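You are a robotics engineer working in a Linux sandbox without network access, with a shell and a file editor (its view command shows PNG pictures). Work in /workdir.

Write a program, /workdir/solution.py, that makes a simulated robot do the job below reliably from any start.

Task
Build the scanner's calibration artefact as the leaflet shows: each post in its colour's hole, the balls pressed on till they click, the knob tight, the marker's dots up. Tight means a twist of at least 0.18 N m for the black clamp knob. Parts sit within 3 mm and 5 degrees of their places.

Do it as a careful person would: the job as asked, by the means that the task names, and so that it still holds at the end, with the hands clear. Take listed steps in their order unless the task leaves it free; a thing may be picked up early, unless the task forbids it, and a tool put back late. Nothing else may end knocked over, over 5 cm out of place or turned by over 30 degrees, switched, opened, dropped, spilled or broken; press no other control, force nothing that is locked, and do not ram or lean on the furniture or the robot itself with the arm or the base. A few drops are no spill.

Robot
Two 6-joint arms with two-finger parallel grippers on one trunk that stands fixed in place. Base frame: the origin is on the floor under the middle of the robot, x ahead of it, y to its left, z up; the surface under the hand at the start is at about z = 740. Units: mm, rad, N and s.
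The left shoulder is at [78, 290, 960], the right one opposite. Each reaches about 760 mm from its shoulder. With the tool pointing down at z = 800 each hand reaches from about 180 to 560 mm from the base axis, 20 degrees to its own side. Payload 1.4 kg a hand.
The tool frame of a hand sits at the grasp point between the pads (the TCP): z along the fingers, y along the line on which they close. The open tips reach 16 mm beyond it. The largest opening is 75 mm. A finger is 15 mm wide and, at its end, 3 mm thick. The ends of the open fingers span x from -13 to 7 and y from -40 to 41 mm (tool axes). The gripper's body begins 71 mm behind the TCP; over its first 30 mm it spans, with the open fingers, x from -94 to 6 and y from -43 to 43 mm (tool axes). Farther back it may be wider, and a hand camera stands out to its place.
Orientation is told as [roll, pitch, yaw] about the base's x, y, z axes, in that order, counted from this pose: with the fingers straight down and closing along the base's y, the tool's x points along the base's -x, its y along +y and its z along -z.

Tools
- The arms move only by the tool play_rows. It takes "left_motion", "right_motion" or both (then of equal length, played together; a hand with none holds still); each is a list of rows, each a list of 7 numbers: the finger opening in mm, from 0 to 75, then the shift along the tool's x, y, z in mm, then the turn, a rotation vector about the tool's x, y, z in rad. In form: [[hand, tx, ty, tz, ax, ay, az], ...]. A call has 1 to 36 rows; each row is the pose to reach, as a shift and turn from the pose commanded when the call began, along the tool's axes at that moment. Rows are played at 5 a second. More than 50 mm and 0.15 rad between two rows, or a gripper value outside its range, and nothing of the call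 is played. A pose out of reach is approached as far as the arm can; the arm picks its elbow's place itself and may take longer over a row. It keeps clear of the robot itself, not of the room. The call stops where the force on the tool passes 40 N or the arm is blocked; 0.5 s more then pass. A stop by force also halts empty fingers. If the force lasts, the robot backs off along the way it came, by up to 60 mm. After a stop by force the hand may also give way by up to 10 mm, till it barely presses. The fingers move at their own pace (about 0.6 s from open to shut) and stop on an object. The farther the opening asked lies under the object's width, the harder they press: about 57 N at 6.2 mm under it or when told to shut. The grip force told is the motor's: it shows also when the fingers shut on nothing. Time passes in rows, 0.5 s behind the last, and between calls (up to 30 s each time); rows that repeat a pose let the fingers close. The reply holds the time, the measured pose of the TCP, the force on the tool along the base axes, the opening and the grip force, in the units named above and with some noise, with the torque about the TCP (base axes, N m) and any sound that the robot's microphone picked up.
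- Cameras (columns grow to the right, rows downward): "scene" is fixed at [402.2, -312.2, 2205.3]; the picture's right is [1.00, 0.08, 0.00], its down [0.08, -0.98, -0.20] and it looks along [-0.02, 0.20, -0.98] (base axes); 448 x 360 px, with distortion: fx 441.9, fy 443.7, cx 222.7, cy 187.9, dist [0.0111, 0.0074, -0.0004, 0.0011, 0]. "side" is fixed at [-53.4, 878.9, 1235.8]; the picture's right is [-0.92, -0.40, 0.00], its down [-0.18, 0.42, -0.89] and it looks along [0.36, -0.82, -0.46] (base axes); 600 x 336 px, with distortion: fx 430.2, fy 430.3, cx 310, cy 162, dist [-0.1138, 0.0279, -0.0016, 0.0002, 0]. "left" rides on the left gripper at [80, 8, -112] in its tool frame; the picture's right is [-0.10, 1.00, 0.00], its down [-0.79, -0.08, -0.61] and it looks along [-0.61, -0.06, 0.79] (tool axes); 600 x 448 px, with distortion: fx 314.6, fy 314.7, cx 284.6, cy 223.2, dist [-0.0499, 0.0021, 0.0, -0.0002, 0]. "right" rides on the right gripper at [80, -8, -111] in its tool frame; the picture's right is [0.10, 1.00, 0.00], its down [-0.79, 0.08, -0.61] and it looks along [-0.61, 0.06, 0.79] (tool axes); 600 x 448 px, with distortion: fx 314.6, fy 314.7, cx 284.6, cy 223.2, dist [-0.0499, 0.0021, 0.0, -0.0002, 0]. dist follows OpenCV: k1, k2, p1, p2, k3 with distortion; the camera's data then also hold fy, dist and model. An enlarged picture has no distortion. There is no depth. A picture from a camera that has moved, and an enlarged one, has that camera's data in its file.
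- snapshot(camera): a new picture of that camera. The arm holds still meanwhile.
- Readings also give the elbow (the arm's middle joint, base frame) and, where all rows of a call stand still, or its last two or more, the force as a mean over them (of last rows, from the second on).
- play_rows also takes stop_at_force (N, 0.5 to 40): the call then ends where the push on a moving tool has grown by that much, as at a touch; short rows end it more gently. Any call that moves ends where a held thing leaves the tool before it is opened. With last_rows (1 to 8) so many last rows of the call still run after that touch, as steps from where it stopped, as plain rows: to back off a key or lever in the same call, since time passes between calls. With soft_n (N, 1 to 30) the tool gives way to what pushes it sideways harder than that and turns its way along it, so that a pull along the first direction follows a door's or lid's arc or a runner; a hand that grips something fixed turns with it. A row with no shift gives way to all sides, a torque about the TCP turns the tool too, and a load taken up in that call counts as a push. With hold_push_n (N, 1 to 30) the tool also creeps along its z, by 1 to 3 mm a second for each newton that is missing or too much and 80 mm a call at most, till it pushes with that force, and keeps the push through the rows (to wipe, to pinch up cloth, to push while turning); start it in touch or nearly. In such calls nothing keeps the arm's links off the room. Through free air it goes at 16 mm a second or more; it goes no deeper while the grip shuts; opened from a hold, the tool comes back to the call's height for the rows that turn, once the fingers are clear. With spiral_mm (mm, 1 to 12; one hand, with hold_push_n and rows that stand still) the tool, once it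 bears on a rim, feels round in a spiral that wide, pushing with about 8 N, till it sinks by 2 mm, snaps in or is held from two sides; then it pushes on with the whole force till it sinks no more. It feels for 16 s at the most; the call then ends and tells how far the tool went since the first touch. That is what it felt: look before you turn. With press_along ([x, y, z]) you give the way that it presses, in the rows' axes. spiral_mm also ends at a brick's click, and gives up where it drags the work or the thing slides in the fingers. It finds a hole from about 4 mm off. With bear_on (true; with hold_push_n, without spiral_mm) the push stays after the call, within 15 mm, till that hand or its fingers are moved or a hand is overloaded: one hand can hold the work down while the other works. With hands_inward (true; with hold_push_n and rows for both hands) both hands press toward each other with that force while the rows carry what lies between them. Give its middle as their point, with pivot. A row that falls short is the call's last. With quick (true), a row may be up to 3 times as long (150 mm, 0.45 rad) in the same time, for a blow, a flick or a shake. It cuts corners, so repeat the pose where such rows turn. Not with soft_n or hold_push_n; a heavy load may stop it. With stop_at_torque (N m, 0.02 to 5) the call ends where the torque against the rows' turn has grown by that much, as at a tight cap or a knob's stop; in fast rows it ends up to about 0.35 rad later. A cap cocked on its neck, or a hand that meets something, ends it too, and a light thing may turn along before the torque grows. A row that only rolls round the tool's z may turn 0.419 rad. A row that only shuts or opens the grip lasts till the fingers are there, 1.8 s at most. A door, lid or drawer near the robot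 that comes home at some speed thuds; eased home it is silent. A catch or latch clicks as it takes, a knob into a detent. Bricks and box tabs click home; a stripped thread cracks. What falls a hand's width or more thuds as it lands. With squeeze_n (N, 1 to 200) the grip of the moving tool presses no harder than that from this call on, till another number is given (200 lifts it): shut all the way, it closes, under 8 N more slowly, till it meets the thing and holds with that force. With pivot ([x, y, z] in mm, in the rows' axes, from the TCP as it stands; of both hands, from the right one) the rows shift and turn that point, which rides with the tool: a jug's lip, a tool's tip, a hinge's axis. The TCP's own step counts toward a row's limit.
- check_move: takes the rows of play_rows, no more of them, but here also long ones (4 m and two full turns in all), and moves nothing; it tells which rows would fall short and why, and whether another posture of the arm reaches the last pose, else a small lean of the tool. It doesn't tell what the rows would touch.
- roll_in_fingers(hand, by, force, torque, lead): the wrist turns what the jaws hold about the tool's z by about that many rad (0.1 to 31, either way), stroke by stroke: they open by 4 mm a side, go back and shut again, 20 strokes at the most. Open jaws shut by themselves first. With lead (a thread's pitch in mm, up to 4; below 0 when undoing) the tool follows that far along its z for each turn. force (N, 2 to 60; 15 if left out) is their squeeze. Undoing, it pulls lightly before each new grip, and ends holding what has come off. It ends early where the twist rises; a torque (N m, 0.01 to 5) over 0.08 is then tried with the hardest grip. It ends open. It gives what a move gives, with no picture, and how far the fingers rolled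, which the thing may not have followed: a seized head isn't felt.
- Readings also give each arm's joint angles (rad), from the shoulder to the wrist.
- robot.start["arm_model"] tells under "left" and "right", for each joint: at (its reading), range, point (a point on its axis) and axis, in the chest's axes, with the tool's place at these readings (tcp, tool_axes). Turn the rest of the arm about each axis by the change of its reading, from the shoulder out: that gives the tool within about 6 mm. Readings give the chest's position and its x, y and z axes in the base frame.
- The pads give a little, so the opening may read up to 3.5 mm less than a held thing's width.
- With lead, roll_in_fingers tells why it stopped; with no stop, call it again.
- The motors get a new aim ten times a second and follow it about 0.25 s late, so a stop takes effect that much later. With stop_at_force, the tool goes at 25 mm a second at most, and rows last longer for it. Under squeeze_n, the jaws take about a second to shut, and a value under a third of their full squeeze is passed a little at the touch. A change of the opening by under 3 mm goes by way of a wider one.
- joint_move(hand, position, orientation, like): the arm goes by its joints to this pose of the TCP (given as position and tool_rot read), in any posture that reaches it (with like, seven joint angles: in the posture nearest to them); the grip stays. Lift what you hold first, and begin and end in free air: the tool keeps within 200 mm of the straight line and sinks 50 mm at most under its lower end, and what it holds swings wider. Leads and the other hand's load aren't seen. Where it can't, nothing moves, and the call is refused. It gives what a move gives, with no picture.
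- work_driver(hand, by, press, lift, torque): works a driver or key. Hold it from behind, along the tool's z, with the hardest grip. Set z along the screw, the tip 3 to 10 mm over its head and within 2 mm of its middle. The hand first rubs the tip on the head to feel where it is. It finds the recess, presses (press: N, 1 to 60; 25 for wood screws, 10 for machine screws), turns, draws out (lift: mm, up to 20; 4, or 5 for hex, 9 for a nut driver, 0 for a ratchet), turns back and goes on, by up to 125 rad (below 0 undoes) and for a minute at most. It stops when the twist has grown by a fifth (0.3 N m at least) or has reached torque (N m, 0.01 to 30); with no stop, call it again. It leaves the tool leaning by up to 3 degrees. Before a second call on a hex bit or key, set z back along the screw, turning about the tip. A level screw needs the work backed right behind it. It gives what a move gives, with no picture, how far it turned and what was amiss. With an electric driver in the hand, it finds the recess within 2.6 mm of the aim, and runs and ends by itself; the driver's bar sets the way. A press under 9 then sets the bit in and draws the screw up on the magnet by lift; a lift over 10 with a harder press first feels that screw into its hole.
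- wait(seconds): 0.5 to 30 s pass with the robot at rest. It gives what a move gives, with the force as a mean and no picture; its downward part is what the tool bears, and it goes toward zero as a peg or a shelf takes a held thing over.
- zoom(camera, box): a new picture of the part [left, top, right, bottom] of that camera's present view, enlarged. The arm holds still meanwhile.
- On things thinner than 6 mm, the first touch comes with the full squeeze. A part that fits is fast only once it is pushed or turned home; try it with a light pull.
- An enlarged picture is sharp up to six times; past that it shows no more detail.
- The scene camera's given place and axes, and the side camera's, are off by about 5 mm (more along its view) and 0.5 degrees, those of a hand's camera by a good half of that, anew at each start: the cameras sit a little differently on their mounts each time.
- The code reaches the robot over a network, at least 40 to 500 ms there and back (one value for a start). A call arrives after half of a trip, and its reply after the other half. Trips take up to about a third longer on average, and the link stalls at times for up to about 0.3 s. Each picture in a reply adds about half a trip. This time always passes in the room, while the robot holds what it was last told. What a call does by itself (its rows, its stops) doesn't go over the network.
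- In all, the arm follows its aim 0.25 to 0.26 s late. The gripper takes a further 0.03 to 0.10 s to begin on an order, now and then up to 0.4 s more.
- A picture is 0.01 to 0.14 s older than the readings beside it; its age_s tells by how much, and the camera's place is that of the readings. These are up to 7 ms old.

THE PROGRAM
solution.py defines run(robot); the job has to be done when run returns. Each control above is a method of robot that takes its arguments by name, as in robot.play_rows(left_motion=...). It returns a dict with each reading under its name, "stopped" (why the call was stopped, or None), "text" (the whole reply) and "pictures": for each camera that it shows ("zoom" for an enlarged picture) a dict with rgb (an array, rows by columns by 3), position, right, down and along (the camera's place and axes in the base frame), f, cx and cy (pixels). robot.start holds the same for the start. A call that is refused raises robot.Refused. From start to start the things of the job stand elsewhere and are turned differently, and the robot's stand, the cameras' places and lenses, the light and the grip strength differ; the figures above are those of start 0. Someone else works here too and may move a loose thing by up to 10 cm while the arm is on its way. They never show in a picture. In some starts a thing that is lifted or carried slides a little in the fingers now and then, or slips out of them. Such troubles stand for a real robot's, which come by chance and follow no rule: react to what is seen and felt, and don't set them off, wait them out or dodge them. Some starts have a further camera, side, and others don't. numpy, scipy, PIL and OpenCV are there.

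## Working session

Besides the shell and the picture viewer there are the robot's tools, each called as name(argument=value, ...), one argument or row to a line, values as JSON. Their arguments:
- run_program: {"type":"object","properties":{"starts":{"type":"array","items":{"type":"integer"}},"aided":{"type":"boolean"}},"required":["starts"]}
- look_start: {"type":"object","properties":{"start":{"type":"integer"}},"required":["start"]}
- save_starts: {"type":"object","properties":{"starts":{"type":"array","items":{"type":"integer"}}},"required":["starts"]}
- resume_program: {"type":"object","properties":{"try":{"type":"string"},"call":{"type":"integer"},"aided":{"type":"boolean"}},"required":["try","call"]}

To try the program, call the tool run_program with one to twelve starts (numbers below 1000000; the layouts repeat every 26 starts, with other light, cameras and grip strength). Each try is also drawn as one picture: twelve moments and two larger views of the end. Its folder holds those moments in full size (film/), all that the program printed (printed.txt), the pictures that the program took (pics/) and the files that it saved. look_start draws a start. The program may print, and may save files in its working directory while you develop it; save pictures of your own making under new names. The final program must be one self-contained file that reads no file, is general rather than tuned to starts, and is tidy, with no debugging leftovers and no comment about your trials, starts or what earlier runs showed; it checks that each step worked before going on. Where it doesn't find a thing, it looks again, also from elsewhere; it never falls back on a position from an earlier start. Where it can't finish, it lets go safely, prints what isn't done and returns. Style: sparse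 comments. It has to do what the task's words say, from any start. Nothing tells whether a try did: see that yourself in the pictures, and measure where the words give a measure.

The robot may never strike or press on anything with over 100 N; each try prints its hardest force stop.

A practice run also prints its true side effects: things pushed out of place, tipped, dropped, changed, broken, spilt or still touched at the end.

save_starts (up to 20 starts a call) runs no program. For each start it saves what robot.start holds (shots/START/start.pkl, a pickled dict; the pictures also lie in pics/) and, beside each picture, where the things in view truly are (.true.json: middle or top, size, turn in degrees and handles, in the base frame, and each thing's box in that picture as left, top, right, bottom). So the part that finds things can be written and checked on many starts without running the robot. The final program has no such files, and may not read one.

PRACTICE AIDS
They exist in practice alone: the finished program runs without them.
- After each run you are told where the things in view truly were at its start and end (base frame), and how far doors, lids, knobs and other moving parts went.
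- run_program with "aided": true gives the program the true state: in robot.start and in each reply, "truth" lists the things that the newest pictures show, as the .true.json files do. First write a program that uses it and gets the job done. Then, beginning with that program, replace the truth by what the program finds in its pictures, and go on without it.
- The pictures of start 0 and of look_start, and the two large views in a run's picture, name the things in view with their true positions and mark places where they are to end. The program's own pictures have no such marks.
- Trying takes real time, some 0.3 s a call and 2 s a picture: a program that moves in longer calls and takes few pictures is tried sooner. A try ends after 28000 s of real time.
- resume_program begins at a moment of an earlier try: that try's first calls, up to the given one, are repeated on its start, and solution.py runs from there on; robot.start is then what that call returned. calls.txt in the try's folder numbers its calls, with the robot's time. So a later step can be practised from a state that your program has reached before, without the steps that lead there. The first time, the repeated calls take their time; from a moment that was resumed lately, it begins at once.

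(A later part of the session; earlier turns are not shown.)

View /workdir/v/a.png

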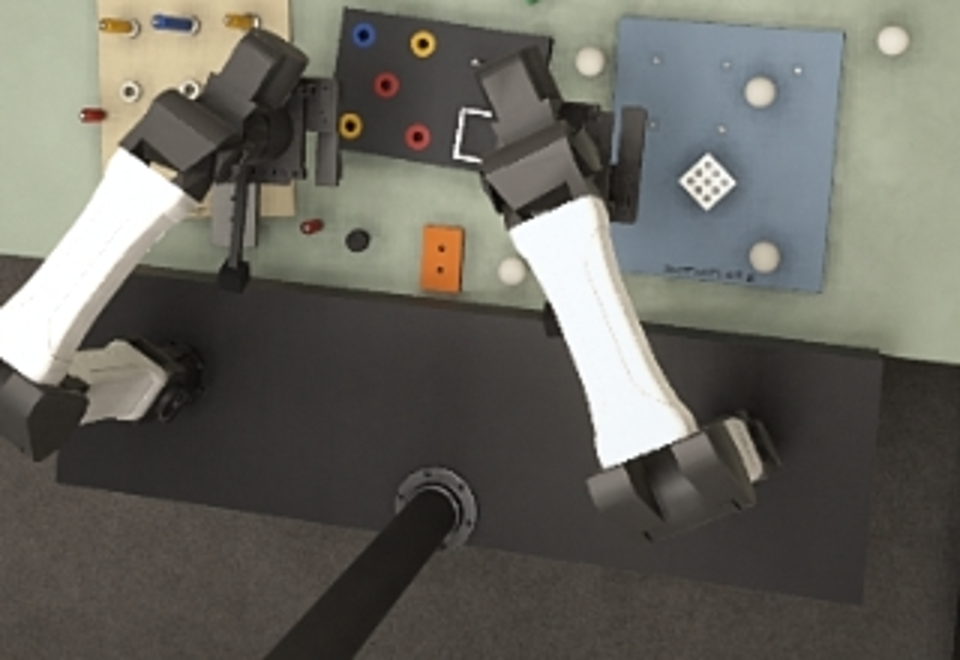

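```bash
cd /workdir && ls && wc -l src/*.py && cat lib.txt build.sh
```

```text
L.py
__pycache__
build.sh
cal.pkl
cal2.pkl
dv.py
k0.py
k1.py
lib.txt
m0.py
m1.py
m10.py
m11.py
m12.py
m2.py
m3.py
m4.py
m5.py
m6.py
m7.py
m8.py
m9.py
mont.py
nt.sh
old
pics
runs
shots
solution.py
src
start0
sv
t1.py
t10.py
t11.py
t12.py
t13.py
t14.py
t2.py
t3.py
t4.py
t5.py
t6.py
t7.py
t8.py
t9.py
tab.py
v
  158 src/a_geom.py
   44 src/b_arm0.py
   36 src/c_cam.py
  149 src/d_shape.py
   38 src/e1.py
   19 src/e10.py
   30 src/e11.py
   54 src/e12.py
   49 src/e13.py
   16 src/e14.py
   25 src/e2.py
   35 src/e3.py
   31 src/e4.py
   25 src/e5.py
   85 src/e6.py
   20 src/e7.py
   21 src/e8.py
   21 src/e9.py
  105 src/e_kit.py
  183 src/f_fit.py
  196 src/g_arm.py
   81 src/h_world.py
  172 src/i_find.py
  139 src/j_plan.py
  216 src/k_job.py
   60 src/x_dev.py
 2008 total
a_geom.py c_cam.py d_shape.py e_kit.py f_fit.py g_arm.py h_world.py i_find.py j_plan.py k_job.py x_dev.py
#!/bin/sh
cd /workdir/src; cat "$@" > ../solution.py; cd ..; python3 -m py_compile solution.py
```

```bash
cd /workdir && cat src/a_geom.py src/c_cam.py src/d_shape.py src/e_kit.py
```

```text
import collections
import functools
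import itertools

import cv2
import numpy as np
from scipy import ndimage, optimize
from scipy.spatial import ConvexHull
from scipy.spatial.transform import Rotation

HANDS = ("left", "right")
UP = np.array([0.0, 0.0, 1.0])
DOWN = np.diag([-1.0, 1.0, -1.0])


def unit(v):
    v = np.asarray(v, float)
    return v / np.maximum(np.linalg.norm(v, axis=-1, keepdims=True), 1e-12)


def norm(v):
    return float(np.linalg.norm(v))


def wrap(a, period=2 * np.pi):
    return (a + period / 2) % period - period / 2


def turn(v):
    return cv2.Rodrigues(np.asarray(v, float))[0]


def turn_of(R):
    return Rotation.from_matrix(R[:3, :3]).as_rotvec()


def rx(a):
    return turn([a, 0, 0])


def ry(a):
    return turn([0, a, 0])


def rz(a):
    return turn([0, 0, a])


def pose(p=(0, 0, 0), R=None):
    T = np.eye(4)
    T[:3, 3] = p
    if R is not None:
        T[:3, :3] = R
    return T


def inv(T):
    return pose(-T[:3, :3].T @ T[:3, 3], T[:3, :3].T)


def apply(T, P):
    return np.asarray(P, float) @ T[:3, :3].T + T[:3, 3]


def shifted(T, d):
    return pose(T[:3, 3] + d, T[:3, :3])


def twist(x):
    return pose(x[:3], turn(x[3:6]))


def gap(A, B):
    """Shift and turn from A to B, along A's axes."""
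    D = inv(A) @ B
    return np.r_[D[:3, 3], turn_of(D)]


def between(A, B, t):
    return A @ twist(gap(A, B) * t)


def swing(a, b):
    """The least rotation that takes direction a to b."""
    a, b = unit(a), unit(b)
    c = np.cross(a, b)
    if norm(c) < 1e-9:
        return np.eye(3) if a @ b > 0 else turn(np.pi * unit(np.cross(a, [0.6, 0.8, 0.1])))
    return turn(unit(c) * np.arctan2(norm(c), a @ b))


def angle(a, b):
    return float(np.arccos(np.clip(unit(a) @ unit(b), -1, 1)))


def heading(T):
    return float(np.arctan2(T[1, 0], T[0, 0]))


def tool_axes(yaw, lean=0.0, side=0.0):
    """Fingers down, leaning forward by lean about their closing line."""
    return rz(yaw) @ ry(-lean) @ rx(side) @ DOWN


# Arm: yaw, three pitch joints, a sideways joint and a roll.

SIDE = {"left": 1.0, "right": -1.0}
UPPER, FORE, FORE_BEND, WRIST = 264.0, 252.24, 0.2402, 74.0
WRIST_IN_TOOL = np.array([-44.0, 0.0, -166.3])
Q_LOW = np.array([-2.583, -1.536, 0.36, -1.536, 0.035, -2.059])
Q_HIGH = np.array([3.019, 2.059, 3.054, 1.536, 3.107, 2.059])


def arm_frames(hand, q):
    """Points and axes of the six joints, and the tool's pose."""
    s = SIDE[hand]
    R = rz(-s * q[0])
    foot = np.array([60.0, 300.0 * s, 960.0])
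    shoulder = foot + 20 * R[:, 0]
    elbow = shoulder + R @ ry(q[1]) @ [0, 0, UPPER]
    knuckle = elbow + R @ ry(q[1] + q[2] - FORE_BEND) @ [0, 0, FORE]
    R4 = R @ ry(q[1] + q[2] + q[3] - np.pi)
    wrist = knuckle - WRIST * R4[:, 2]
    R5 = R4 @ rx(s * (q[4] - np.pi / 2))
    tool = R5 @ rz(s * q[5]) @ DOWN
    points = np.array([foot, shoulder, elbow, knuckle, wrist, wrist])
    axes = np.array([-s * UP, R[:, 1], R[:, 1], R[:, 1], s * R4[:, 0], s * R5[:, 2]])
    return points, axes, pose(wrist - tool @ WRIST_IN_TOOL, tool)


def fk(hand, q):
    return arm_frames(hand, q)[2]


def ik(hand, T, offset=0.0):
    """Joint readings for one pose or a stack of poses, and their margin to the joints' ends."""
    s = SIDE[hand]
    R = T[..., :3, :3]
    w = T[..., :3, 3] + R @ WRIST_IN_TOOL - [60.0, 300.0 * s, 960.0]
    yaw = np.arctan2(w[..., 1], w[..., 0])
    c, n = np.cos(yaw)[..., None], np.sin(yaw)[..., None]
    M = R @ DOWN
    row0, row1 = c * M[..., 0, :] + n * M[..., 1, :], c * M[..., 1, :] - n * M[..., 0, :]
    pitch = np.arctan2(row0[..., 2], M[..., 2, 2])
    side = -np.arcsin(np.clip(row1[..., 2], -1, 1))
    roll = np.arctan2(row1[..., 0], row1[..., 1])
    dr = np.hypot(w[..., 0], w[..., 1]) + WRIST * np.sin(pitch) - 20
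    dz = w[..., 2] + WRIST * np.cos(pitch)
    cosine = (dr ** 2 + dz ** 2 - UPPER ** 2 - FORE ** 2) / (2 * UPPER * FORE)
    full = np.arccos(np.clip(cosine, -1, 1))
    bend = np.maximum(full, 0.25)
    q1 = np.arctan2(dr, dz) - np.arctan2(FORE * np.sin(bend), UPPER + FORE * np.cos(bend))
    q2 = bend + FORE_BEND
    q = np.stack([-s * yaw, q1, q2, pitch + np.pi - q1 - q2, s * side + np.pi / 2, s * roll], -1) - offset
    room = np.minimum(q - Q_LOW, Q_HIGH - q)
    bend = np.minimum(full, q[..., 2] - FORE_BEND)
    room[..., 2] = np.minimum((bend - 0.3) / 2 - np.maximum(cosine - 1, 0), room[..., 2])
    return q, room.min(-1)


class View:
    """A picture with its lens; points are given in the camera's own axes."""

    def __init__(self, data):
        self.rgb = np.ascontiguousarray(data["rgb"])
        self.f = np.array([data["f"], data.get("fy", data["f"])], float)
        self.c = np.array([data["cx"], data["cy"]], float)
        self.dist = np.array(data.get("dist", np.zeros(5)), float)
        self.T = pose(data["position"], Rotation.from_matrix(
            np.array([data["right"], data["down"], data["along"]]).T).as_matrix())
        self.size = np.array(self.rgb.shape[1::-1])

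    def pixel(self, P):
        P = np.asarray(P, float)
        n = np.clip(P[..., :2] / np.maximum(P[..., 2:], 1e-3), -2.0, 2.0)
        if self.dist.any():
            k1, k2, p1, p2, k3 = self.dist
            x, y = n[..., 0], n[..., 1]
            r = x * x + y * y
            g = 1 + r * (k1 + r * (k2 + r * k3))
            n = np.stack([x * g + 2 * p1 * x * y + p2 * (r + 2 * x * x),
                          y * g + p1 * (r + 2 * y * y) + 2 * p2 * x * y], -1)
        return n * self.f + self.c

    def ray(self, uv):
        uv = np.asarray(uv, float)
        d = np.concatenate([(uv - self.c) / self.f, np.ones(uv.shape[:-1] + (1,))], -1)
        if self.dist.any():
            for _ in range(6):
                d[..., :2] += (uv - self.pixel(d)) / self.f
        return d

    def inside(self, uv, edge=0.0):
        return ((uv >= edge) & (uv <= self.size - 1 - edge)).all(-1)


def steps(a, b, step):
    n = max(2, int(round(norm(np.subtract(b, a)) / step)))
    return np.linspace(a, b, 2 * n + 1)[1::2]


class Hull:
    def __init__(self, corners, colour=None, lines=()):
        self.corners, self.colour, self.ends = np.array(corners, float), colour, lines
        self.planes = np.unique(ConvexHull(self.corners).equations.round(5), axis=0)
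        self.lines = [(self.corners[i], self.corners[j]) for i, j in lines]

    def moved(self, d):
        return Hull(self.corners + d, self.colour, self.ends)

    def distance(self, P):
        return (P @ self.planes[:, :3].T + self.planes[:, 3]).max(-1)

    def cut(self, eye, rays, grow=0.0):
        return clip_rays(self.planes, eye, rays, grow)

    def outline(self, eye, step):
        runs = [(steps(a, b, step), unit(b - a)) for a, b in self.lines]
        return [(P, np.broadcast_to(d, P.shape)) for P, d in runs]

    def skin(self):
        return np.vstack([self.corners] + [steps(a, b, 8.0) for a, b in self.lines])


class Rod:
    """An upright cylinder; edges names its drawn edges: bottom, side, top."""

    def __init__(self, radius, low, high, colour=None, at=(0, 0), edges="bst"):
        self.radius, self.low, self.high, self.colour, self.edges = radius, low, high, colour, edges
        self.at = np.array([*at, 0.0])
        self.planes = np.array([[0, 0, -1.0, low], [0, 0, 1.0, -high]])

    def moved(self, d):
        return Rod(self.radius, self.low + d[2], self.high + d[2], self.colour, (self.at + d)[:2], self.edges)

    def distance(self, P):
        d = np.linalg.norm((P - self.at)[..., :2], axis=-1) - self.radius
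        return np.maximum(d, np.maximum(self.low - P[..., 2], P[..., 2] - self.high))

    def cut(self, eye, rays, grow=0.0):
        a, b = clip_rays(self.planes, eye, rays, grow)
        c, d = clip_round((eye - self.at)[:2], rays[:, :2], self.radius + grow)
        return np.maximum(a, c), np.minimum(b, d)

    def outline(self, eye, step):
        runs = [circle(self.at + z * UP, UP, self.radius, step)
                for z, name in ((self.low, "b"), (self.high, "t")) if name in self.edges]
        e = (eye - self.at)[:2]
        if "s" in self.edges and norm(e) > 1.2 * self.radius:
            for s in (-1, 1):
                a = np.arctan2(e[1], e[0]) + s * np.arccos(self.radius / norm(e))
                foot = self.at + self.radius * np.array([np.cos(a), np.sin(a), 0])
                P = steps(foot + self.low * UP, foot + self.high * UP, step)
                runs.append((P, np.broadcast_to(UP, P.shape)))
        return runs

    def skin(self):
        levels = np.linspace(self.low, self.high, 2 + int((self.high - self.low) / 8))
        return np.vstack([circle(self.at + z * UP, UP, self.radius, 6.0, 8)[0] for z in levels])


class Globe:
    def __init__(self, radius, at, colour=None):
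        self.radius, self.at, self.colour = radius, np.array(at, float), colour

    def moved(self, d):
        return Globe(self.radius, self.at + d, self.colour)

    def distance(self, P):
        return np.linalg.norm(P - self.at, axis=-1) - self.radius

    def cut(self, eye, rays, grow=0.0):
        return clip_round(eye - self.at, rays, self.radius + grow)

    def outline(self, eye, step):
        e = eye - self.at
        k = (self.radius / norm(e)) ** 2
        return [circle(self.at + k * e, e, self.radius * np.sqrt(1 - k), step)]

    def skin(self):
        z = np.linspace(-1, 1, 70)
        a = 2.4 * np.arange(70)
        return self.at + self.radius * np.c_[np.sqrt(1 - z * z) * np.cos(a), np.sqrt(1 - z * z) * np.sin(a), z]


def circle(at, axis, radius, step, least=12):
    a = np.linspace(0, 2 * np.pi, max(least, int(2 * np.pi * radius / step)), endpoint=False)[:, None]
    u, v = swing(UP, axis).T[:2]
    return at + radius * (np.cos(a) * u + np.sin(a) * v), np.cos(a) * v - np.sin(a) * u


def clip_rays(planes, eye, rays, grow):
    speed = rays @ planes[:, :3].T
    speed[np.abs(speed) < 1e-9] = 1e-9
    t = (grow - planes[:, :3] @ eye - planes[:, 3]) / speed
    return np.where(speed < 0, t, -np.inf).max(1), np.where(speed > 0, t, np.inf).min(1)


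def clip_round(eye, rays, radius):
    a, b = (rays * rays).sum(1) + 1e-12, rays @ eye
    root = b * b - a * (eye @ eye - radius ** 2)
    half = np.sqrt(np.maximum(root, 0))
    return np.where(root > 0, (-b - half) / a, np.inf), (-b + half) / a


def box(low, high, colour=None, edges="bst"):
    corners = list(itertools.product(*zip(low, high)))
    lines = {"b": [(0, 2), (2, 6), (6, 4), (4, 0)], "s": [(0, 1), (2, 3), (4, 5), (6, 7)],
             "t": [(1, 3), (3, 7), (7, 5), (5, 1)]}
    return Hull(corners, colour, [line for name in edges for line in lines[name]])


def disc(radius, z, colour, at):
    return Rod(radius, z - 0.5, z, colour, at, "t")


class Shape:
    def __init__(self, solids, middle=0.0):
        self.solids, self.middle = solids, middle * UP
        self.skin = np.vstack([s.skin() for s in solids])
        self.reach = np.linalg.norm(self.skin - self.middle, axis=1).max()

    def distance(self, P):
        return np.min([s.distance(P) for s in self.solids], 0)

    def first_hit(self, eye, P, grow=0.0):
        """Where the rays to P first meet the shape (1 is at P), and on which solid."""
        cuts = [s.cut(eye, P - eye, grow) for s in self.solids]
        t = np.array([np.where((a < b) & (b > 0), a, np.inf) for a, b in cuts])
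        return t.min(0), t.argmin(0)

    def colours(self, eye, P):
        t, solid = self.first_hit(eye, P)
        return t, np.where(np.isfinite(t), np.array([s.colour or "" for s in self.solids])[solid], "")

    def edges(self, eye, step):
        """Edge points seen from eye, the way across each, and the colours on its two sides."""
        runs = [run for s in self.solids for run in s.outline(eye, step)]
        P, along = np.vstack([r[0] for r in runs]), np.vstack([r[1] for r in runs])
        across = np.cross(along, unit(P - eye))
        keep = (self.first_hit(eye, P, -0.2)[0] > 1) & (np.linalg.norm(across, axis=1) > 0.25)
        P, along, across = P[keep], along[keep], unit(across[keep])
        return P, along, across, [self.colours(eye, P + s * across)[1] for s in (-0.6, 0.6)]


# The kit, in mm. A part's origin is the middle of its underside, the base's the middle of its top.

TABLE_Z, PLATE, TRAY = 740.0, 22.0, 8.0
HOLES = (("red", (-57.0, 0.0)), ("red", (-12.0, -52.0)), ("yellow", (-22.0, 52.0)),
         ("yellow", (-92.0, -52.0)), ("blue", (-92.0, 52.0)))
STUD, PIN, FRAME = (50.0, 40.0), (74.0, 40.0), (62.0, -40.0)
STUD_TOP, PIN_TOP = 48.0, 32.0
BLOCKS = {"grey": (88.0, 54.0), "orange": (72.0, 44.0), "green": (56.0, 34.0)}
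POSTS = {"red": 52.0, "yellow": 74.0, "blue": 96.0}
THICK, SPIGOT, TIP = 12.0, 13.0, 9.0
BALL_R, BALL_Z = 16.0, 20.0


def base_shape(ring=13.5, hole=6.1, outer=28.1, inner=23.0, high=7.0):
    solids = [box((-120, -80, -20), (120, 80, 0), "dark")]
    for colour, at in HOLES:
        solids += [disc(ring, 0.1, colour, at), disc(hole, 0.15, "dark", at)]
    x, y = FRAME
    for k in range(4):
        R = rz(k * np.pi / 2)
        corners = [R @ [u, v * u, z] + [x, y, 0] for z in (0, high) for u in (inner, outer) for v in (-1, 1)]
        solids.append(Hull(corners, None, [(6, 7)]))
    solids += [Rod(2.8, 0, STUD_TOP, None, STUD, ""), Rod(2.9, 0, PIN_TOP, None, PIN, "")]
    return Shape(solids)


def block_shape(colour):
    a, b = np.divide(BLOCKS[colour], 2)
    tint = "pale" if colour == "grey" else colour
    return Shape([box((-a, -b, 0), (a, b, THICK), tint)] +
                 [disc(3.5, THICK + 0.05, None, (x, 0)) for x in (-12, 12)], THICK / 2)


def post_shape(colour):
    top = POSTS[colour]
    return Shape([Rod(8.0, SPIGOT, top - TIP, colour), Rod(6.0, 0, SPIGOT, edges="s"),
                  Rod(3.5, top - TIP, top - 1, edges="s")], top / 2)


def tray_shape(colour, sockets, pins):
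    return Shape([box((-140, -120, 0), (140, 120, TRAY), colour)] +
                 [Rod(11.5, TRAY, TRAY + 12, None, at, "t") for at in sockets] +
                 [Rod(3.5, TRAY, TRAY + 9, None, at, "") for at in pins], TRAY)


def leaflet_shape():
    corners = [ry(np.pi / 6) @ p for p in itertools.product((0, 3), (-210, 210), (0, 297))]
    return Shape([Hull(corners, "pale", [(0, 2), (0, 1), (2, 3), (1, 3)])])


SHAPES = {
    "base": base_shape(),
    "leaflet": leaflet_shape(),
    "beige tray": tray_shape("beige", [(85, 75), (85, 0), (85, -75), (10, 75), (10, 0)], [(10, -75)]),
    "blue tray": tray_shape("sky", [], [(95, 75), (95, 0), (95, -75), (25, 75), (25, 0)]),
    "marker": Shape([box((-22, -22, 0), (22, 22, 22), "pale")] +
                    [disc(3.7, 22.05, None, (x, y)) for x in (-13, 0, 13) for y in (-13, 0, 13)], 11),
    "knob": Shape([Rod(12.8, 11, 25, "dark"), Rod(7.0, 3, 11, "dark", edges="s"), Rod(8.5, 0, 3, "dark")], 14),
    "ball": Shape([Globe(BALL_R, BALL_Z * UP, "pale"), Rod(8.0, 0, 7, edges="bs")], BALL_Z),
    **{colour + " block": block_shape(colour) for colour in BLOCKS},
    **{colour + " post": post_shape(colour) for colour in POSTS},
}


PARTS = ["grey block", "orange block", "green block", "knob", "marker", "red post", "red post",
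         "yellow post", "yellow post", "blue post"] + ["ball"] * 5
LYING, OVER = ry(np.pi / 2), ry(np.pi)
RESTS = {"block": [np.eye(3)], "marker": [np.eye(3), LYING, OVER], "knob": [np.eye(3), LYING, OVER],
         "post": [np.eye(3), LYING], "ball": [np.eye(3), ry(np.radians(66))]}


def family(kind):
    return kind.split()[-1]


def is_round(kind):
    return family(kind) in ("post", "ball", "knob")


FINGER = ((16, -7, 1.7), (4, -17.5, 4.1), (-10, -26.6, 6.3), (-28, -38, 13.55), (-43, -49, 19.9))


def finger_piece(width, side, levels, lines):
    return Hull([(x, side * (width / 2 + 0.25 + y), z) for z, front, thick in levels
                 for x in (front, 6) for y in (0, thick)], "dark", lines)


def finger_shape(width):
    return Shape([finger_piece(width, side, pair, [(0, 4), (3, 7)])
                  for side in (-1, 1) for pair in zip(FINGER, FINGER[1:])])


@functools.lru_cache(None)
def hand_shape(width):
    """The fingers and the gripper's body, in the tool's axes."""
    pieces = [(FINGER[0], FINGER[1], FINGER[2]), (FINGER[2], (-43, -52, 20)), ((-41, -70, 21), (-52, -94, 27), (-71, -94, 27))]
    lines = [(0, 4), (1, 5), (2, 6), (3, 7)]
    return Shape([finger_piece(width, side, levels, lines) for side in (-1, 1) for levels in pieces] +
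                 [box((-94, -45, -92), (6, 45, -66), "dark")])


def nominal_mount(hand):
    return pose((80, 8 * SIDE[hand], -111.6), rz(np.radians(90 + 5.6 * SIDE[hand])) @ rx(np.radians(-37.78)))
```

```bash
cd /workdir && cat src/f_fit.py src/g_arm.py src/h_world.py
```

```text
# Pictures: colours, and fitting a shape's edges to them.

HUES = {"red": -8.0, "orange": -53.0, "yellow": -76.0, "green": -143.0, "blue": 128.0}
TINTS = {"table": (-0.06, -0.075), "pale": (0.0, 0.0), "beige": (0.06, -0.145), "sky": (-0.135, 0.14)}


def ramp(x, low, high):
    return np.clip((x - low) / (high - low), 0, 1)


def chroma(rgb):
    L = np.log(rgb.astype(np.float32) + 8)
    return np.stack([L[..., 0] - L[..., 1], L[..., 2] - L[..., 1]], -1)


def colour_cast(rgb):
    """A camera's colour cast, from the pale green of the table."""
    px = rgb.reshape(-1, 3)
    c = chroma(px[(px.min(1) > 70) & (px.max(1) < 245)])
    c = c[(c.sum(1) < -0.07) & (c[:, 0] < 0.06)]
    counts, a, b = np.histogram2d(*c.T, bins=60, range=[[-0.4, 0.2], [-0.45, 0.15]])
    i, j = np.unravel_index(ndimage.gaussian_filter(counts, 1.2).argmax(), counts.shape)
    return np.array([a[i], b[j]]) + 0.005 - TINTS["table"]


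def colour_map(rgb, cast, gain, name):
    """How much each pixel looks like the named colour, from 0 to 1."""
    c = chroma(rgb) - cast.astype(np.float32)
    strength, level = np.hypot(c[..., 0], c[..., 1]), gain * rgb.mean(-1)
    if name == "dark":
        return ramp(level, 135, 85) * ramp(strength, 0.5, 0.3)
    if name in TINTS:
        off = np.hypot(c[..., 0] - TINTS[name][0], c[..., 1] - TINTS[name][1])
        glare = ramp(rgb.min(-1), 232, 246) * (name == "pale")
        return np.maximum(ramp(level, 55, 95) * ramp(off, 0.09, 0.035), glare)
    off = np.abs(wrap(np.degrees(np.arctan2(c[..., 1], c[..., 0])) - HUES[name], 360.0))
    strength = strength + 0.15 * ramp(level, 105, 85) * (name == "blue")
    return ramp(strength, 0.22, 0.6) * ramp(off, 32, 14) * ramp(rgb.max(-1), 15, 35)


def sample(image, uv):
    uv = uv.astype(np.float32)
    return cv2.remap(image, uv[..., 0], uv[..., 1], cv2.INTER_LINEAR, borderMode=cv2.BORDER_REPLICATE)


class Picture(View):
    def __init__(self, data, cast):
        super().__init__(data)
        self.cast, self.gain, self.maps = cast, data.get("gain", 1.0), {}
        self.smooth = cv2.GaussianBlur(self.rgb.astype(np.float32), (0, 0), 0.8)

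    def colour(self, name):
        if name not in self.maps:
            self.maps[name] = colour_map(self.smooth, self.cast, self.gain, name).astype(np.float32)
        return self.maps[name]

    def grain(self):
        """Edge direction at each pixel, as a vector at twice its angle, at most 1 long."""
        if "grain" not in self.maps:
            gx, gy = (cv2.Sobel(self.smooth, -1, i, 1 - i) / 8 for i in (1, 0))
            v = np.dstack([(gx * gx - gy * gy).mean(-1), 2 * (gx * gy).mean(-1)])
            floor = (1.5 + 0.015 * self.smooth.mean(-1)) ** 2
            self.maps["grain"] = v / (np.linalg.norm(v, axis=-1) + floor)[..., None]
        return self.maps["grain"]


class Trace:
    """The edges of a shape at pose T (camera axes) as a picture should show them."""

    def __init__(self, picture, shape, T, others, pixels=5.0):
        self.picture = picture
        self.scale = picture.f[0] / max(norm(apply(T, shape.middle)), 60.0)
        P, along, across, sides = shape.edges(inv(T)[:3, 3], max(pixels / self.scale, shape.reach / 40))
        Q = apply(T, P)
        keep = picture.inside(picture.pixel(Q), 4) & (Q[:, 2] > 30)
        for other, S in others:
            back = inv(S)
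            for s in (-1.2, 1.2):
                keep &= other.first_hit(back[:3, 3], apply(back @ T, P + s * across))[0] > 0.99
        self.P, self.sides = P[keep], [side[keep] for side in sides]
        self.uv = picture.pixel(Q[keep])
        tangent = unit(picture.pixel(apply(T, self.P + 0.1 * along[keep])) - self.uv)
        normal = tangent[:, ::-1] * [1, -1]
        sign = ((picture.pixel(apply(T, self.P + 0.1 * across[keep])) - self.uv) * normal).sum(1)
        self.normal = normal * np.sign(sign)[:, None]
        self.outer = self.sides[0] != self.sides[1]

    def colour_terms(self):
        for name in set(self.sides[0]) | set(self.sides[1]):
            sign = (self.sides[1] == name) * 1.0 - (self.sides[0] == name)
            if name and sign.any():
                yield name, sign

    def shifts(self, reach):
        """Score of each shift of the whole trace in the picture, and those shifts."""
        stride = max(1.0, reach / 20)
        axis = np.arange(-reach, reach + 0.1, stride)
        grid = np.stack(np.meshgrid(axis, axis), -1).reshape(-1, 2)
        blur = max(stride, 0.7 * self.scale, 1.0)
        pick = slice(None, None, 1 + len(self.uv) // 160)
        uv, n = self.uv[pick, None] + grid, self.normal[pick]
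        double = np.c_[n[:, 0] ** 2 - n[:, 1] ** 2, 2 * n[:, 0] * n[:, 1]]
        score = (sample(cv2.GaussianBlur(self.picture.grain(), (0, 0), blur), uv) * double[:, None]).sum((0, 2))
        for name, sign in self.colour_terms():
            image = cv2.GaussianBlur(self.picture.colour(name), (0, 0), blur * 0.7)
            d = 1.5 * blur * n[:, None]
            score += 0.7 * sign[pick] @ (sample(image, uv + d) - sample(image, uv - d))
        return score / len(n), grid

    def peaks(self, reach, count=4):
        """Offsets and strengths of the best edges found across each point."""
        t = np.arange(-int(reach) - 4, int(reach) + 5.0)
        uv = self.uv[:, None] + t[:, None] * self.normal[:, None]
        line = sample(self.picture.smooth, uv)
        slope = np.sqrt((((line[:, 2:] - line[:, :-2]) / 2) ** 2).mean(-1))[:, 2:-2]
        hint = np.zeros(slope.shape)
        for name, sign in self.colour_terms():
            m = sample(self.picture.colour(name), uv)
            hint += sign[:, None] * (m[:, 6:] - m[:, :-6])
        floor = 1.0 + 0.012 * line.mean(-1)[:, 3:-3]
        strength = slope / (slope + floor) * np.where(self.outer[:, None], 0.55 + 0.45 * np.clip(hint * 1.5, -1, 1), 0.7)
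        a, b, c = slope[:, :-2], slope[:, 1:-1], slope[:, 2:]
        strength = np.where((b > a) & (b >= c), strength[:, 1:-1], 0)
        offset = t[4:-4] + 0.5 * (a - c) / np.minimum(a - 2 * b + c, -1e-6)
        best = np.argsort(-strength, 1)[:, :count]
        return np.take_along_axis(offset, best, 1).clip(-reach - 1, reach + 1), np.take_along_axis(strength, best, 1)


class Fit:
    """The pose of a shape in a camera's axes, drawn from a guess to the edges in its pictures.

    sigma is the guess's doubt (shift and turn, along the shape's axes, about its middle); others hide it.
    """

    def __init__(self, pictures, shape, guess, sigma, others=(), search=0.0):
        self.pictures, self.shape, self.others = pictures, shape, others
        self.middle = pose(shape.middle)
        self.guess, self.T = guess, guess
        self.prior = np.diag(np.asarray(sigma, float) ** -2) if np.ndim(sigma) == 1 else np.linalg.inv(sigma)
        self.support, self.count, self.info = 0.0, 0, self.prior
        if search:
            self.shift(search)
        for reach in (3.0, 1.5, 0.6, 0.0):
            self.settle(reach)

    def shift(self, search):
        trace = Trace(self.pictures[0], self.shape, self.T, self.others)
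        if len(trace.P) > 8:
            reach = search * trace.scale
            score, grid = trace.shifts(reach)
            d = grid[np.argmax(score - 0.03 * (grid ** 2).sum(1) / reach ** 2)]
            mid = trace.uv.mean(0)
            self.T = pose(R=swing(trace.picture.ray(mid), trace.picture.ray(mid + d))) @ self.T

    def moved(self, x):
        return self.T @ self.middle @ twist(x) @ inv(self.middle)

    def settle(self, reach):
        rows = []
        for picture in self.pictures:
            trace = Trace(picture, self.shape, self.T, self.others)
            if len(trace.P) > 3:
                slopes = [((picture.pixel(apply(self.moved(x), trace.P)) - trace.uv) * trace.normal).sum(1) / x.sum()
                          for x in np.diag([0.01] * 3 + [1e-4] * 3)]
                pixels = max(reach * trace.scale, 2.5)
                rows.append((np.array(slopes).T, *trace.peaks(pixels), np.full(len(trace.P), pixels)))
        if not rows:
            self.support, self.count = 0.0, 0
            return
        J, offset, strength, pixels = (np.concatenate(r) for r in zip(*rows))
        away = gap(self.guess @ self.middle, self.T @ self.middle)
        x, each = np.zeros(6), np.arange(len(J))
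        for share in (0.8, 0.6, 0.45, 0.35, 0.3, 0.3):
            spread = share * pixels
            weight = strength * np.exp(-0.5 * ((offset - (J @ x)[:, None]) / spread[:, None]) ** 2)
            best = weight.argmax(1)
            w = weight[each, best] ** 2 / spread ** 2 * 0.5
            self.info = J.T @ (J * w[:, None]) + self.prior
            x = np.linalg.solve(self.info, J.T @ (w * offset[each, best]) - self.prior @ away)
        self.T = self.moved(x)
        self.support, self.count = float(weight[each, best].mean()), len(J)


# Moving an arm whose joints are soft and stick, and whose readings are off by a constant angle each.

STICK = np.radians([0.5, 1.5, 1.1, 0.9, 0.75, 0.85])
DROOP = np.radians([0.0, -0.27, 0.0, 0.0, 0.0, 0.0])
PLAY = np.radians([0.2, 0.08, 0.0, 0.08, 0.1, 0.08])
STIFFNESS = np.array([80e3, 80e3, 80e3, 10e3, 10e3, 10e3])
PARK = np.array([-1.55, -0.25, 2.0, np.pi - 1.75, np.pi / 2, 0.0])


class Trouble(Exception):
    """A step went wrong and has to be taken again."""


def read_pose(reply, hand):
    R = Rotation.from_euler("xyz", reply[hand + "_tool_rot"]).as_matrix() @ DOWN
    return pose(reply[hand + "_position"], R)


class Arm:
    def __init__(self, robot, hand):
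        self.robot, self.hand = robot, hand
        self.offset, self.shift, self.mount = np.zeros(6), np.zeros(3), nominal_mount(hand)
        self.take(robot.start)
        self.aim, self.grip, self.slack = self.q.copy(), 75.0, np.zeros(6)
        self.lag = {way: DROOP + way * STICK for way in (-1, 1)}
        self.sounds = ""

    def take(self, reply):
        self.reply = reply
        self.q = ik(self.hand, read_pose(reply, self.hand))[0]
        self.width = reply[self.hand + "_grip_width"]

    def at(self, q):
        return shifted(fk(self.hand, q + self.offset), self.shift)

    @property
    def T(self):
        return self.at(self.q + self.slack)

    def reach(self, T):
        T = np.array(T)
        T[..., :3, 3] -= self.shift
        return ik(self.hand, T, self.offset)

    def solve(self, T):
        """The readings for the nearest pose within reach."""
        return np.clip(self.reach(T)[0], Q_LOW + 0.04, Q_HIGH - 0.04)

    def jacobian(self, point):
        points, axes, _ = arm_frames(self.hand, self.q + self.offset)
        return np.vstack([np.cross(axes, point - self.shift - points).T, axes.T])

    def rows(self, path):
        start = fk(self.hand, self.aim)
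        return [[float(self.grip), *map(float, gap(start, fk(self.hand, q)))] for q in path]

    def pace(self, path, step=45.0, spin=0.14):
        """The path with rows put in wherever it would go too fast."""
        paced, last = [], self.aim
        for q in path:
            q = np.clip(q, Q_LOW + 0.005, Q_HIGH - 0.005)
            for n in range(1, 200):
                part = np.linspace(last, q, n + 1)
                poses = [fk(self.hand, p) for p in part]
                d = np.array([gap(a, b) for a, b in zip(poses, poses[1:])])
                if np.linalg.norm(d[:, :3], axis=1).max() < step and np.linalg.norm(d[:, 3:], axis=1).max() < spin:
                    break
            paced += list(part[1:])
            last = q
        return paced

    def play(self, path, grip=None, **options):
        self.grip = self.grip if grip is None else grip
        path = self.pace(path)
        motor, link = self.q, self.q + self.slack
        for q in path:
            motor = np.clip(motor, q - DROOP - STICK, q - DROOP + STICK)
            link = np.clip(link, motor - PLAY, motor + PLAY)
        self.slack = link - motor
        for i in range(0, len(path), 36):
            part = path[i:i + 36]
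            self.take(self.robot.play_rows(**{self.hand + "_motion": self.rows(part)}, **options))
            self.aim = np.array(part[-1])
            self.sounds += str(self.reply.get("sound", ""))
            if self.reply["stopped"]:
                self.aim = self.q.copy()
                return self.reply["stopped"]
            if "out of reach" in self.reply["text"]:
                self.regain()
                raise Trouble("the arm fell short")

    def regain(self):
        """After a row that fell short the commanded pose is unknown: rise, then go by the joints."""
        rise = self.T[:3, :3].T @ [15, 0, 45]
        rows = [[float(self.grip), *(rise * k).tolist(), 0, 0, 0] for k in (0.3, 0.6, 1, 1)]
        self.take(self.robot.play_rows(**{self.hand + "_motion": rows}))
        self.sync()

    def allows(self, T):
        """Whether the robot's own body leaves room for a pose, and for a little play about it."""
        q, high = self.solve(T), self.solve(shifted(T, [40, 0, 130]))
        ahead = np.r_[0, PARK[1:]] if self.aim[0] < -1.2 else self.aim
        path = [*np.linspace(self.aim, ahead, 4), *np.linspace(ahead, high, 14), self.solve(shifted(T, 60 * UP)), q]
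        path += [self.solve(shifted(T, d)) for d in ([-12, 0, 0], [-12, 0, 40])]
        text = self.robot.check_move(**{self.hand + "_motion": self.rows(path)})["text"]
        return "robot's body" not in text

    def sync(self):
        q = np.clip(self.q + DROOP, Q_LOW + 0.05, Q_HIGH - 0.05)
        T = fk(self.hand, q)
        rot = Rotation.from_matrix(T[:3, :3] @ DOWN).as_euler("xyz")
        self.take(self.robot.joint_move(hand=self.hand, position=T[:3, 3].tolist(), orientation=rot.tolist(),
                                        like=np.insert(q, 2, 0.0).tolist()))
        self.aim = np.array(q)

    def line(self, A, B, step):
        d = gap(A, B)
        n = max(1, int(np.ceil(max(norm(d[:3]), 300 * norm(d[3:])) / step)))
        return [self.solve(between(A, B, (i + 1) / n)) for i in range(n)]

    def lead(self, path):
        """Commands that make the sticking joints follow a path from where they are."""
        commands, at, lag = [], self.q.copy(), DROOP
        for q in path:
            moves = np.abs(q - at) > 0.2 * STICK
            lag = np.where(moves, np.where(q > at, self.lag[1], self.lag[-1]), lag)
            at = np.where(moves, q, at)
            commands.append(at + lag)
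        return commands

    def glide(self, T, step=8.0, **options):
        line = [q - self.slack for q in self.line(self.T, T, step)]
        path = self.lead(line)
        return self.play([self.q + 0.8 * (path[0] - line[0])] + path + path[-1:], **options)

    def trim(self, dq):
        """Move single joints a little: each backs off, then comes at its goal from one side; q1 from above."""
        way = np.sign(dq)
        way[1] = abs(way[1])
        goal = self.q + self.slack + dq + np.where(way, way * PLAY, -self.slack)
        last = goal + np.where(way > 0, self.lag[1], np.where(way < 0, self.lag[-1], DROOP))
        self.play([last - k * way * STICK for k in (3, 3, 2, 1, 0, 0)])
        for side, lag in self.lag.items():
            lag += 0.25 * (way == side) * np.clip(goal - self.q, -0.6 * STICK, 0.6 * STICK)

    def push(self, point, force, shake=1.0):
        """Press straight down on point; the wrist shakes so that friction takes no side force."""
        q = self.q + DROOP - force / 0.88 * self.jacobian(point)[2] / STIFFNESS
        wrist = shake * STICK * [0, 0, 0, 1, 1, 0.8]
        beats = [q + k * wrist * [1, 1, 1, a, b, b] for k in (1.7, 1.4, 1.1) for a, b in ((1, 1), (-1, 1), (-1, -1), (1, -1))]
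        return self.play([(self.aim + q) / 2, q] + (beats if shake else []) + [q, q])

    def relax(self):
        return self.play([self.q + DROOP] * 2)

    def squeeze(self, grip, **options):
        return self.play([self.aim], grip, **options)

    def settle(self, T):
        """Bring each joint near its angle for pose T."""
        for _ in range(4):
            dq = self.solve(T) - self.q - self.slack
            dq *= np.abs(dq) > np.radians([0.3, 0.4, 0.6, 0.7, 0.6, 0.6])
            if not dq.any():
                break
            self.trim(dq)

    def correction(self, point, goal, yaw=None, sink=True):
        """Turns of the wrist, and with sink of q1, that take a point of the tool to goal and its yaw to yaw's."""
        p = apply(self.T, point)
        J = self.jacobian(p)
        rows = [0, 1] + [2] * sink + [5] * (yaw is not None)
        joints = [3, 4] + [1] * sink + [5] * (yaw is not None)
        error = np.r_[goal - p, 0, 0, 0 if yaw is None else turn_of(yaw @ inv(self.T))[2]]
        dq = np.zeros(6)
        dq[joints] = np.linalg.solve(J[np.ix_(rows, joints)], error[rows])
        return dq, np.abs(dq) * np.r_[np.linalg.norm(J[:3, :5], axis=0), 60]

    def nudge(self, point, goal, yaw=None, sink=True, within=0.4):
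        """Trim the wrist till its share of the correction is small. Tells whether anything had to move."""
        for n in range(9):
            dq, size = self.correction(point, goal, yaw, sink)
            dq *= (size > within * (1 + n / 8)) & (np.arange(6) > 2)
            if not dq.any():
                break
            self.trim(dq)
        return n > 0

    def peck(self, point, depth):
        """Lower a point of the tool by depth with q1 alone."""
        first, down = self.q + DROOP, np.eye(6)[1]
        dq = depth / abs(self.jacobian(apply(self.T, point))[2, 1])
        return self.play([first + down * (0.8 * STICK if k == 0 else self.lag[1] - DROOP + k * dq)
                          for k in (0, 0.25, 0.5, 0.75, 1, 1)])


class Thing:
    def __init__(self, kind, T):
        self.kind, self.shape, self.T = kind, SHAPES[kind], T

    @property
    def middle(self):
        return apply(self.T, self.shape.middle)


class Eye:
    """A hand's camera, and the calibration of its arm from sightings of things that were surveyed."""

    def __init__(self, robot, arm):
        self.robot, self.arm, self.sightings = robot, arm, []
        data = robot.start["pictures"][arm.hand]
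        self.lens, self.cast = View(data), colour_cast(data["rgb"])
        fit = Fit([Picture(data, self.cast)], finger_shape(arm.width), inv(arm.mount), [2.0] * 3 + [0.004] * 3, search=5)
        arm.mount = inv(fit.T)

    @property
    def T(self):
        return self.arm.T @ self.arm.mount

    def picture(self, at=None, span=None):
        """A picture from the hand; with at and span (mm), an enlarged one of that spot."""
        hand, lens = self.arm.hand, self.lens
        if at is None:
            data = self.robot.snapshot(camera=hand)["pictures"][hand]
        else:
            P = apply(inv(self.T), at)
            half = lens.size / 2 * np.clip(span * lens.f[0] / abs(P[2]) / lens.size[1], 0.2, 1.0)
            middle = np.clip(lens.pixel(P), half, lens.size - half)
            corners = [int(v) for v in (*(middle - half), *(middle + half))]
            data = self.robot.zoom(camera=hand, box=corners)["pictures"]["zoom"]
        picture = Picture(data, self.cast)
        picture.T = self.T
        return picture

    def hiding(self, things=()):
        """The hand and these things, in the camera's axes."""
        back = inv(self.T)
        return [(hand_shape(round(self.arm.width)), inv(self.arm.mount))] + [(t.shape, back @ t.T) for t in things]

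    def learn(self, seen, known, noise):
        """Fit the arm's offsets anew, with one more thing seen at one pose (camera axes) and known at another."""
        arm = self.arm
        self.sightings.append((arm.q + arm.slack, arm.mount @ seen, known, np.array(noise, float)))
        x = np.r_[arm.offset, arm.shift]
        prior = np.r_[np.full(6, 0.05), 10.0, 10.0, 1.5] ** -2
        for stage in range(5):
            A, b = np.diag(prior), -prior * x
            for q, X, W, sigma in self.sightings:
                points, axes, T = arm_frames(arm.hand, q + x[:6])
                S = T @ X
                J = np.c_[np.vstack([np.cross(axes, S[:3, 3] - points).T, axes.T]), np.eye(6)[:, :3]] / sigma[:, None]
                e = np.r_[W[:3, 3] - S[:3, 3] - x[6:], turn_of(W @ inv(S))] / sigma
                w = 1 / (1 + e @ e / 30) if stage > 1 else 1.0
                A, b = A + w * J.T @ J, b + w * J.T @ e
            x += np.linalg.solve(A, b)
        arm.offset, arm.shift = x[:6], x[6:]


def wide_fit(picture, shape, guess, others, search, rolls, sizes):
    """The best of several fits, started turned about the line of sight and nearer or farther."""
    middle, starts = apply(guess, shape.middle), []
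    for roll, size in itertools.product(rolls, sizes):
        T = shifted(pose(R=turn(roll * unit(middle))) @ guess, (size - 1) * middle)
        trace = Trace(picture, shape, T, others)
        if len(trace.P) > 8:
            score, grid = trace.shifts(search * trace.scale)
            mid = trace.uv.mean(0)
            starts.append((score.max(), pose(R=swing(picture.ray(mid), picture.ray(mid + grid[score.argmax()]))) @ T))
    fits = []
    for T in [T for _, T in sorted(starts, key=lambda s: -s[0])[:3]] or [guess]:
        for _ in range(2):
            fit = Fit([picture], shape, T, [15] * 3 + [0.08] * 3, others)
            T = fit.T
        fits.append(fit)
    return max(fits, key=lambda f: f.support)
```

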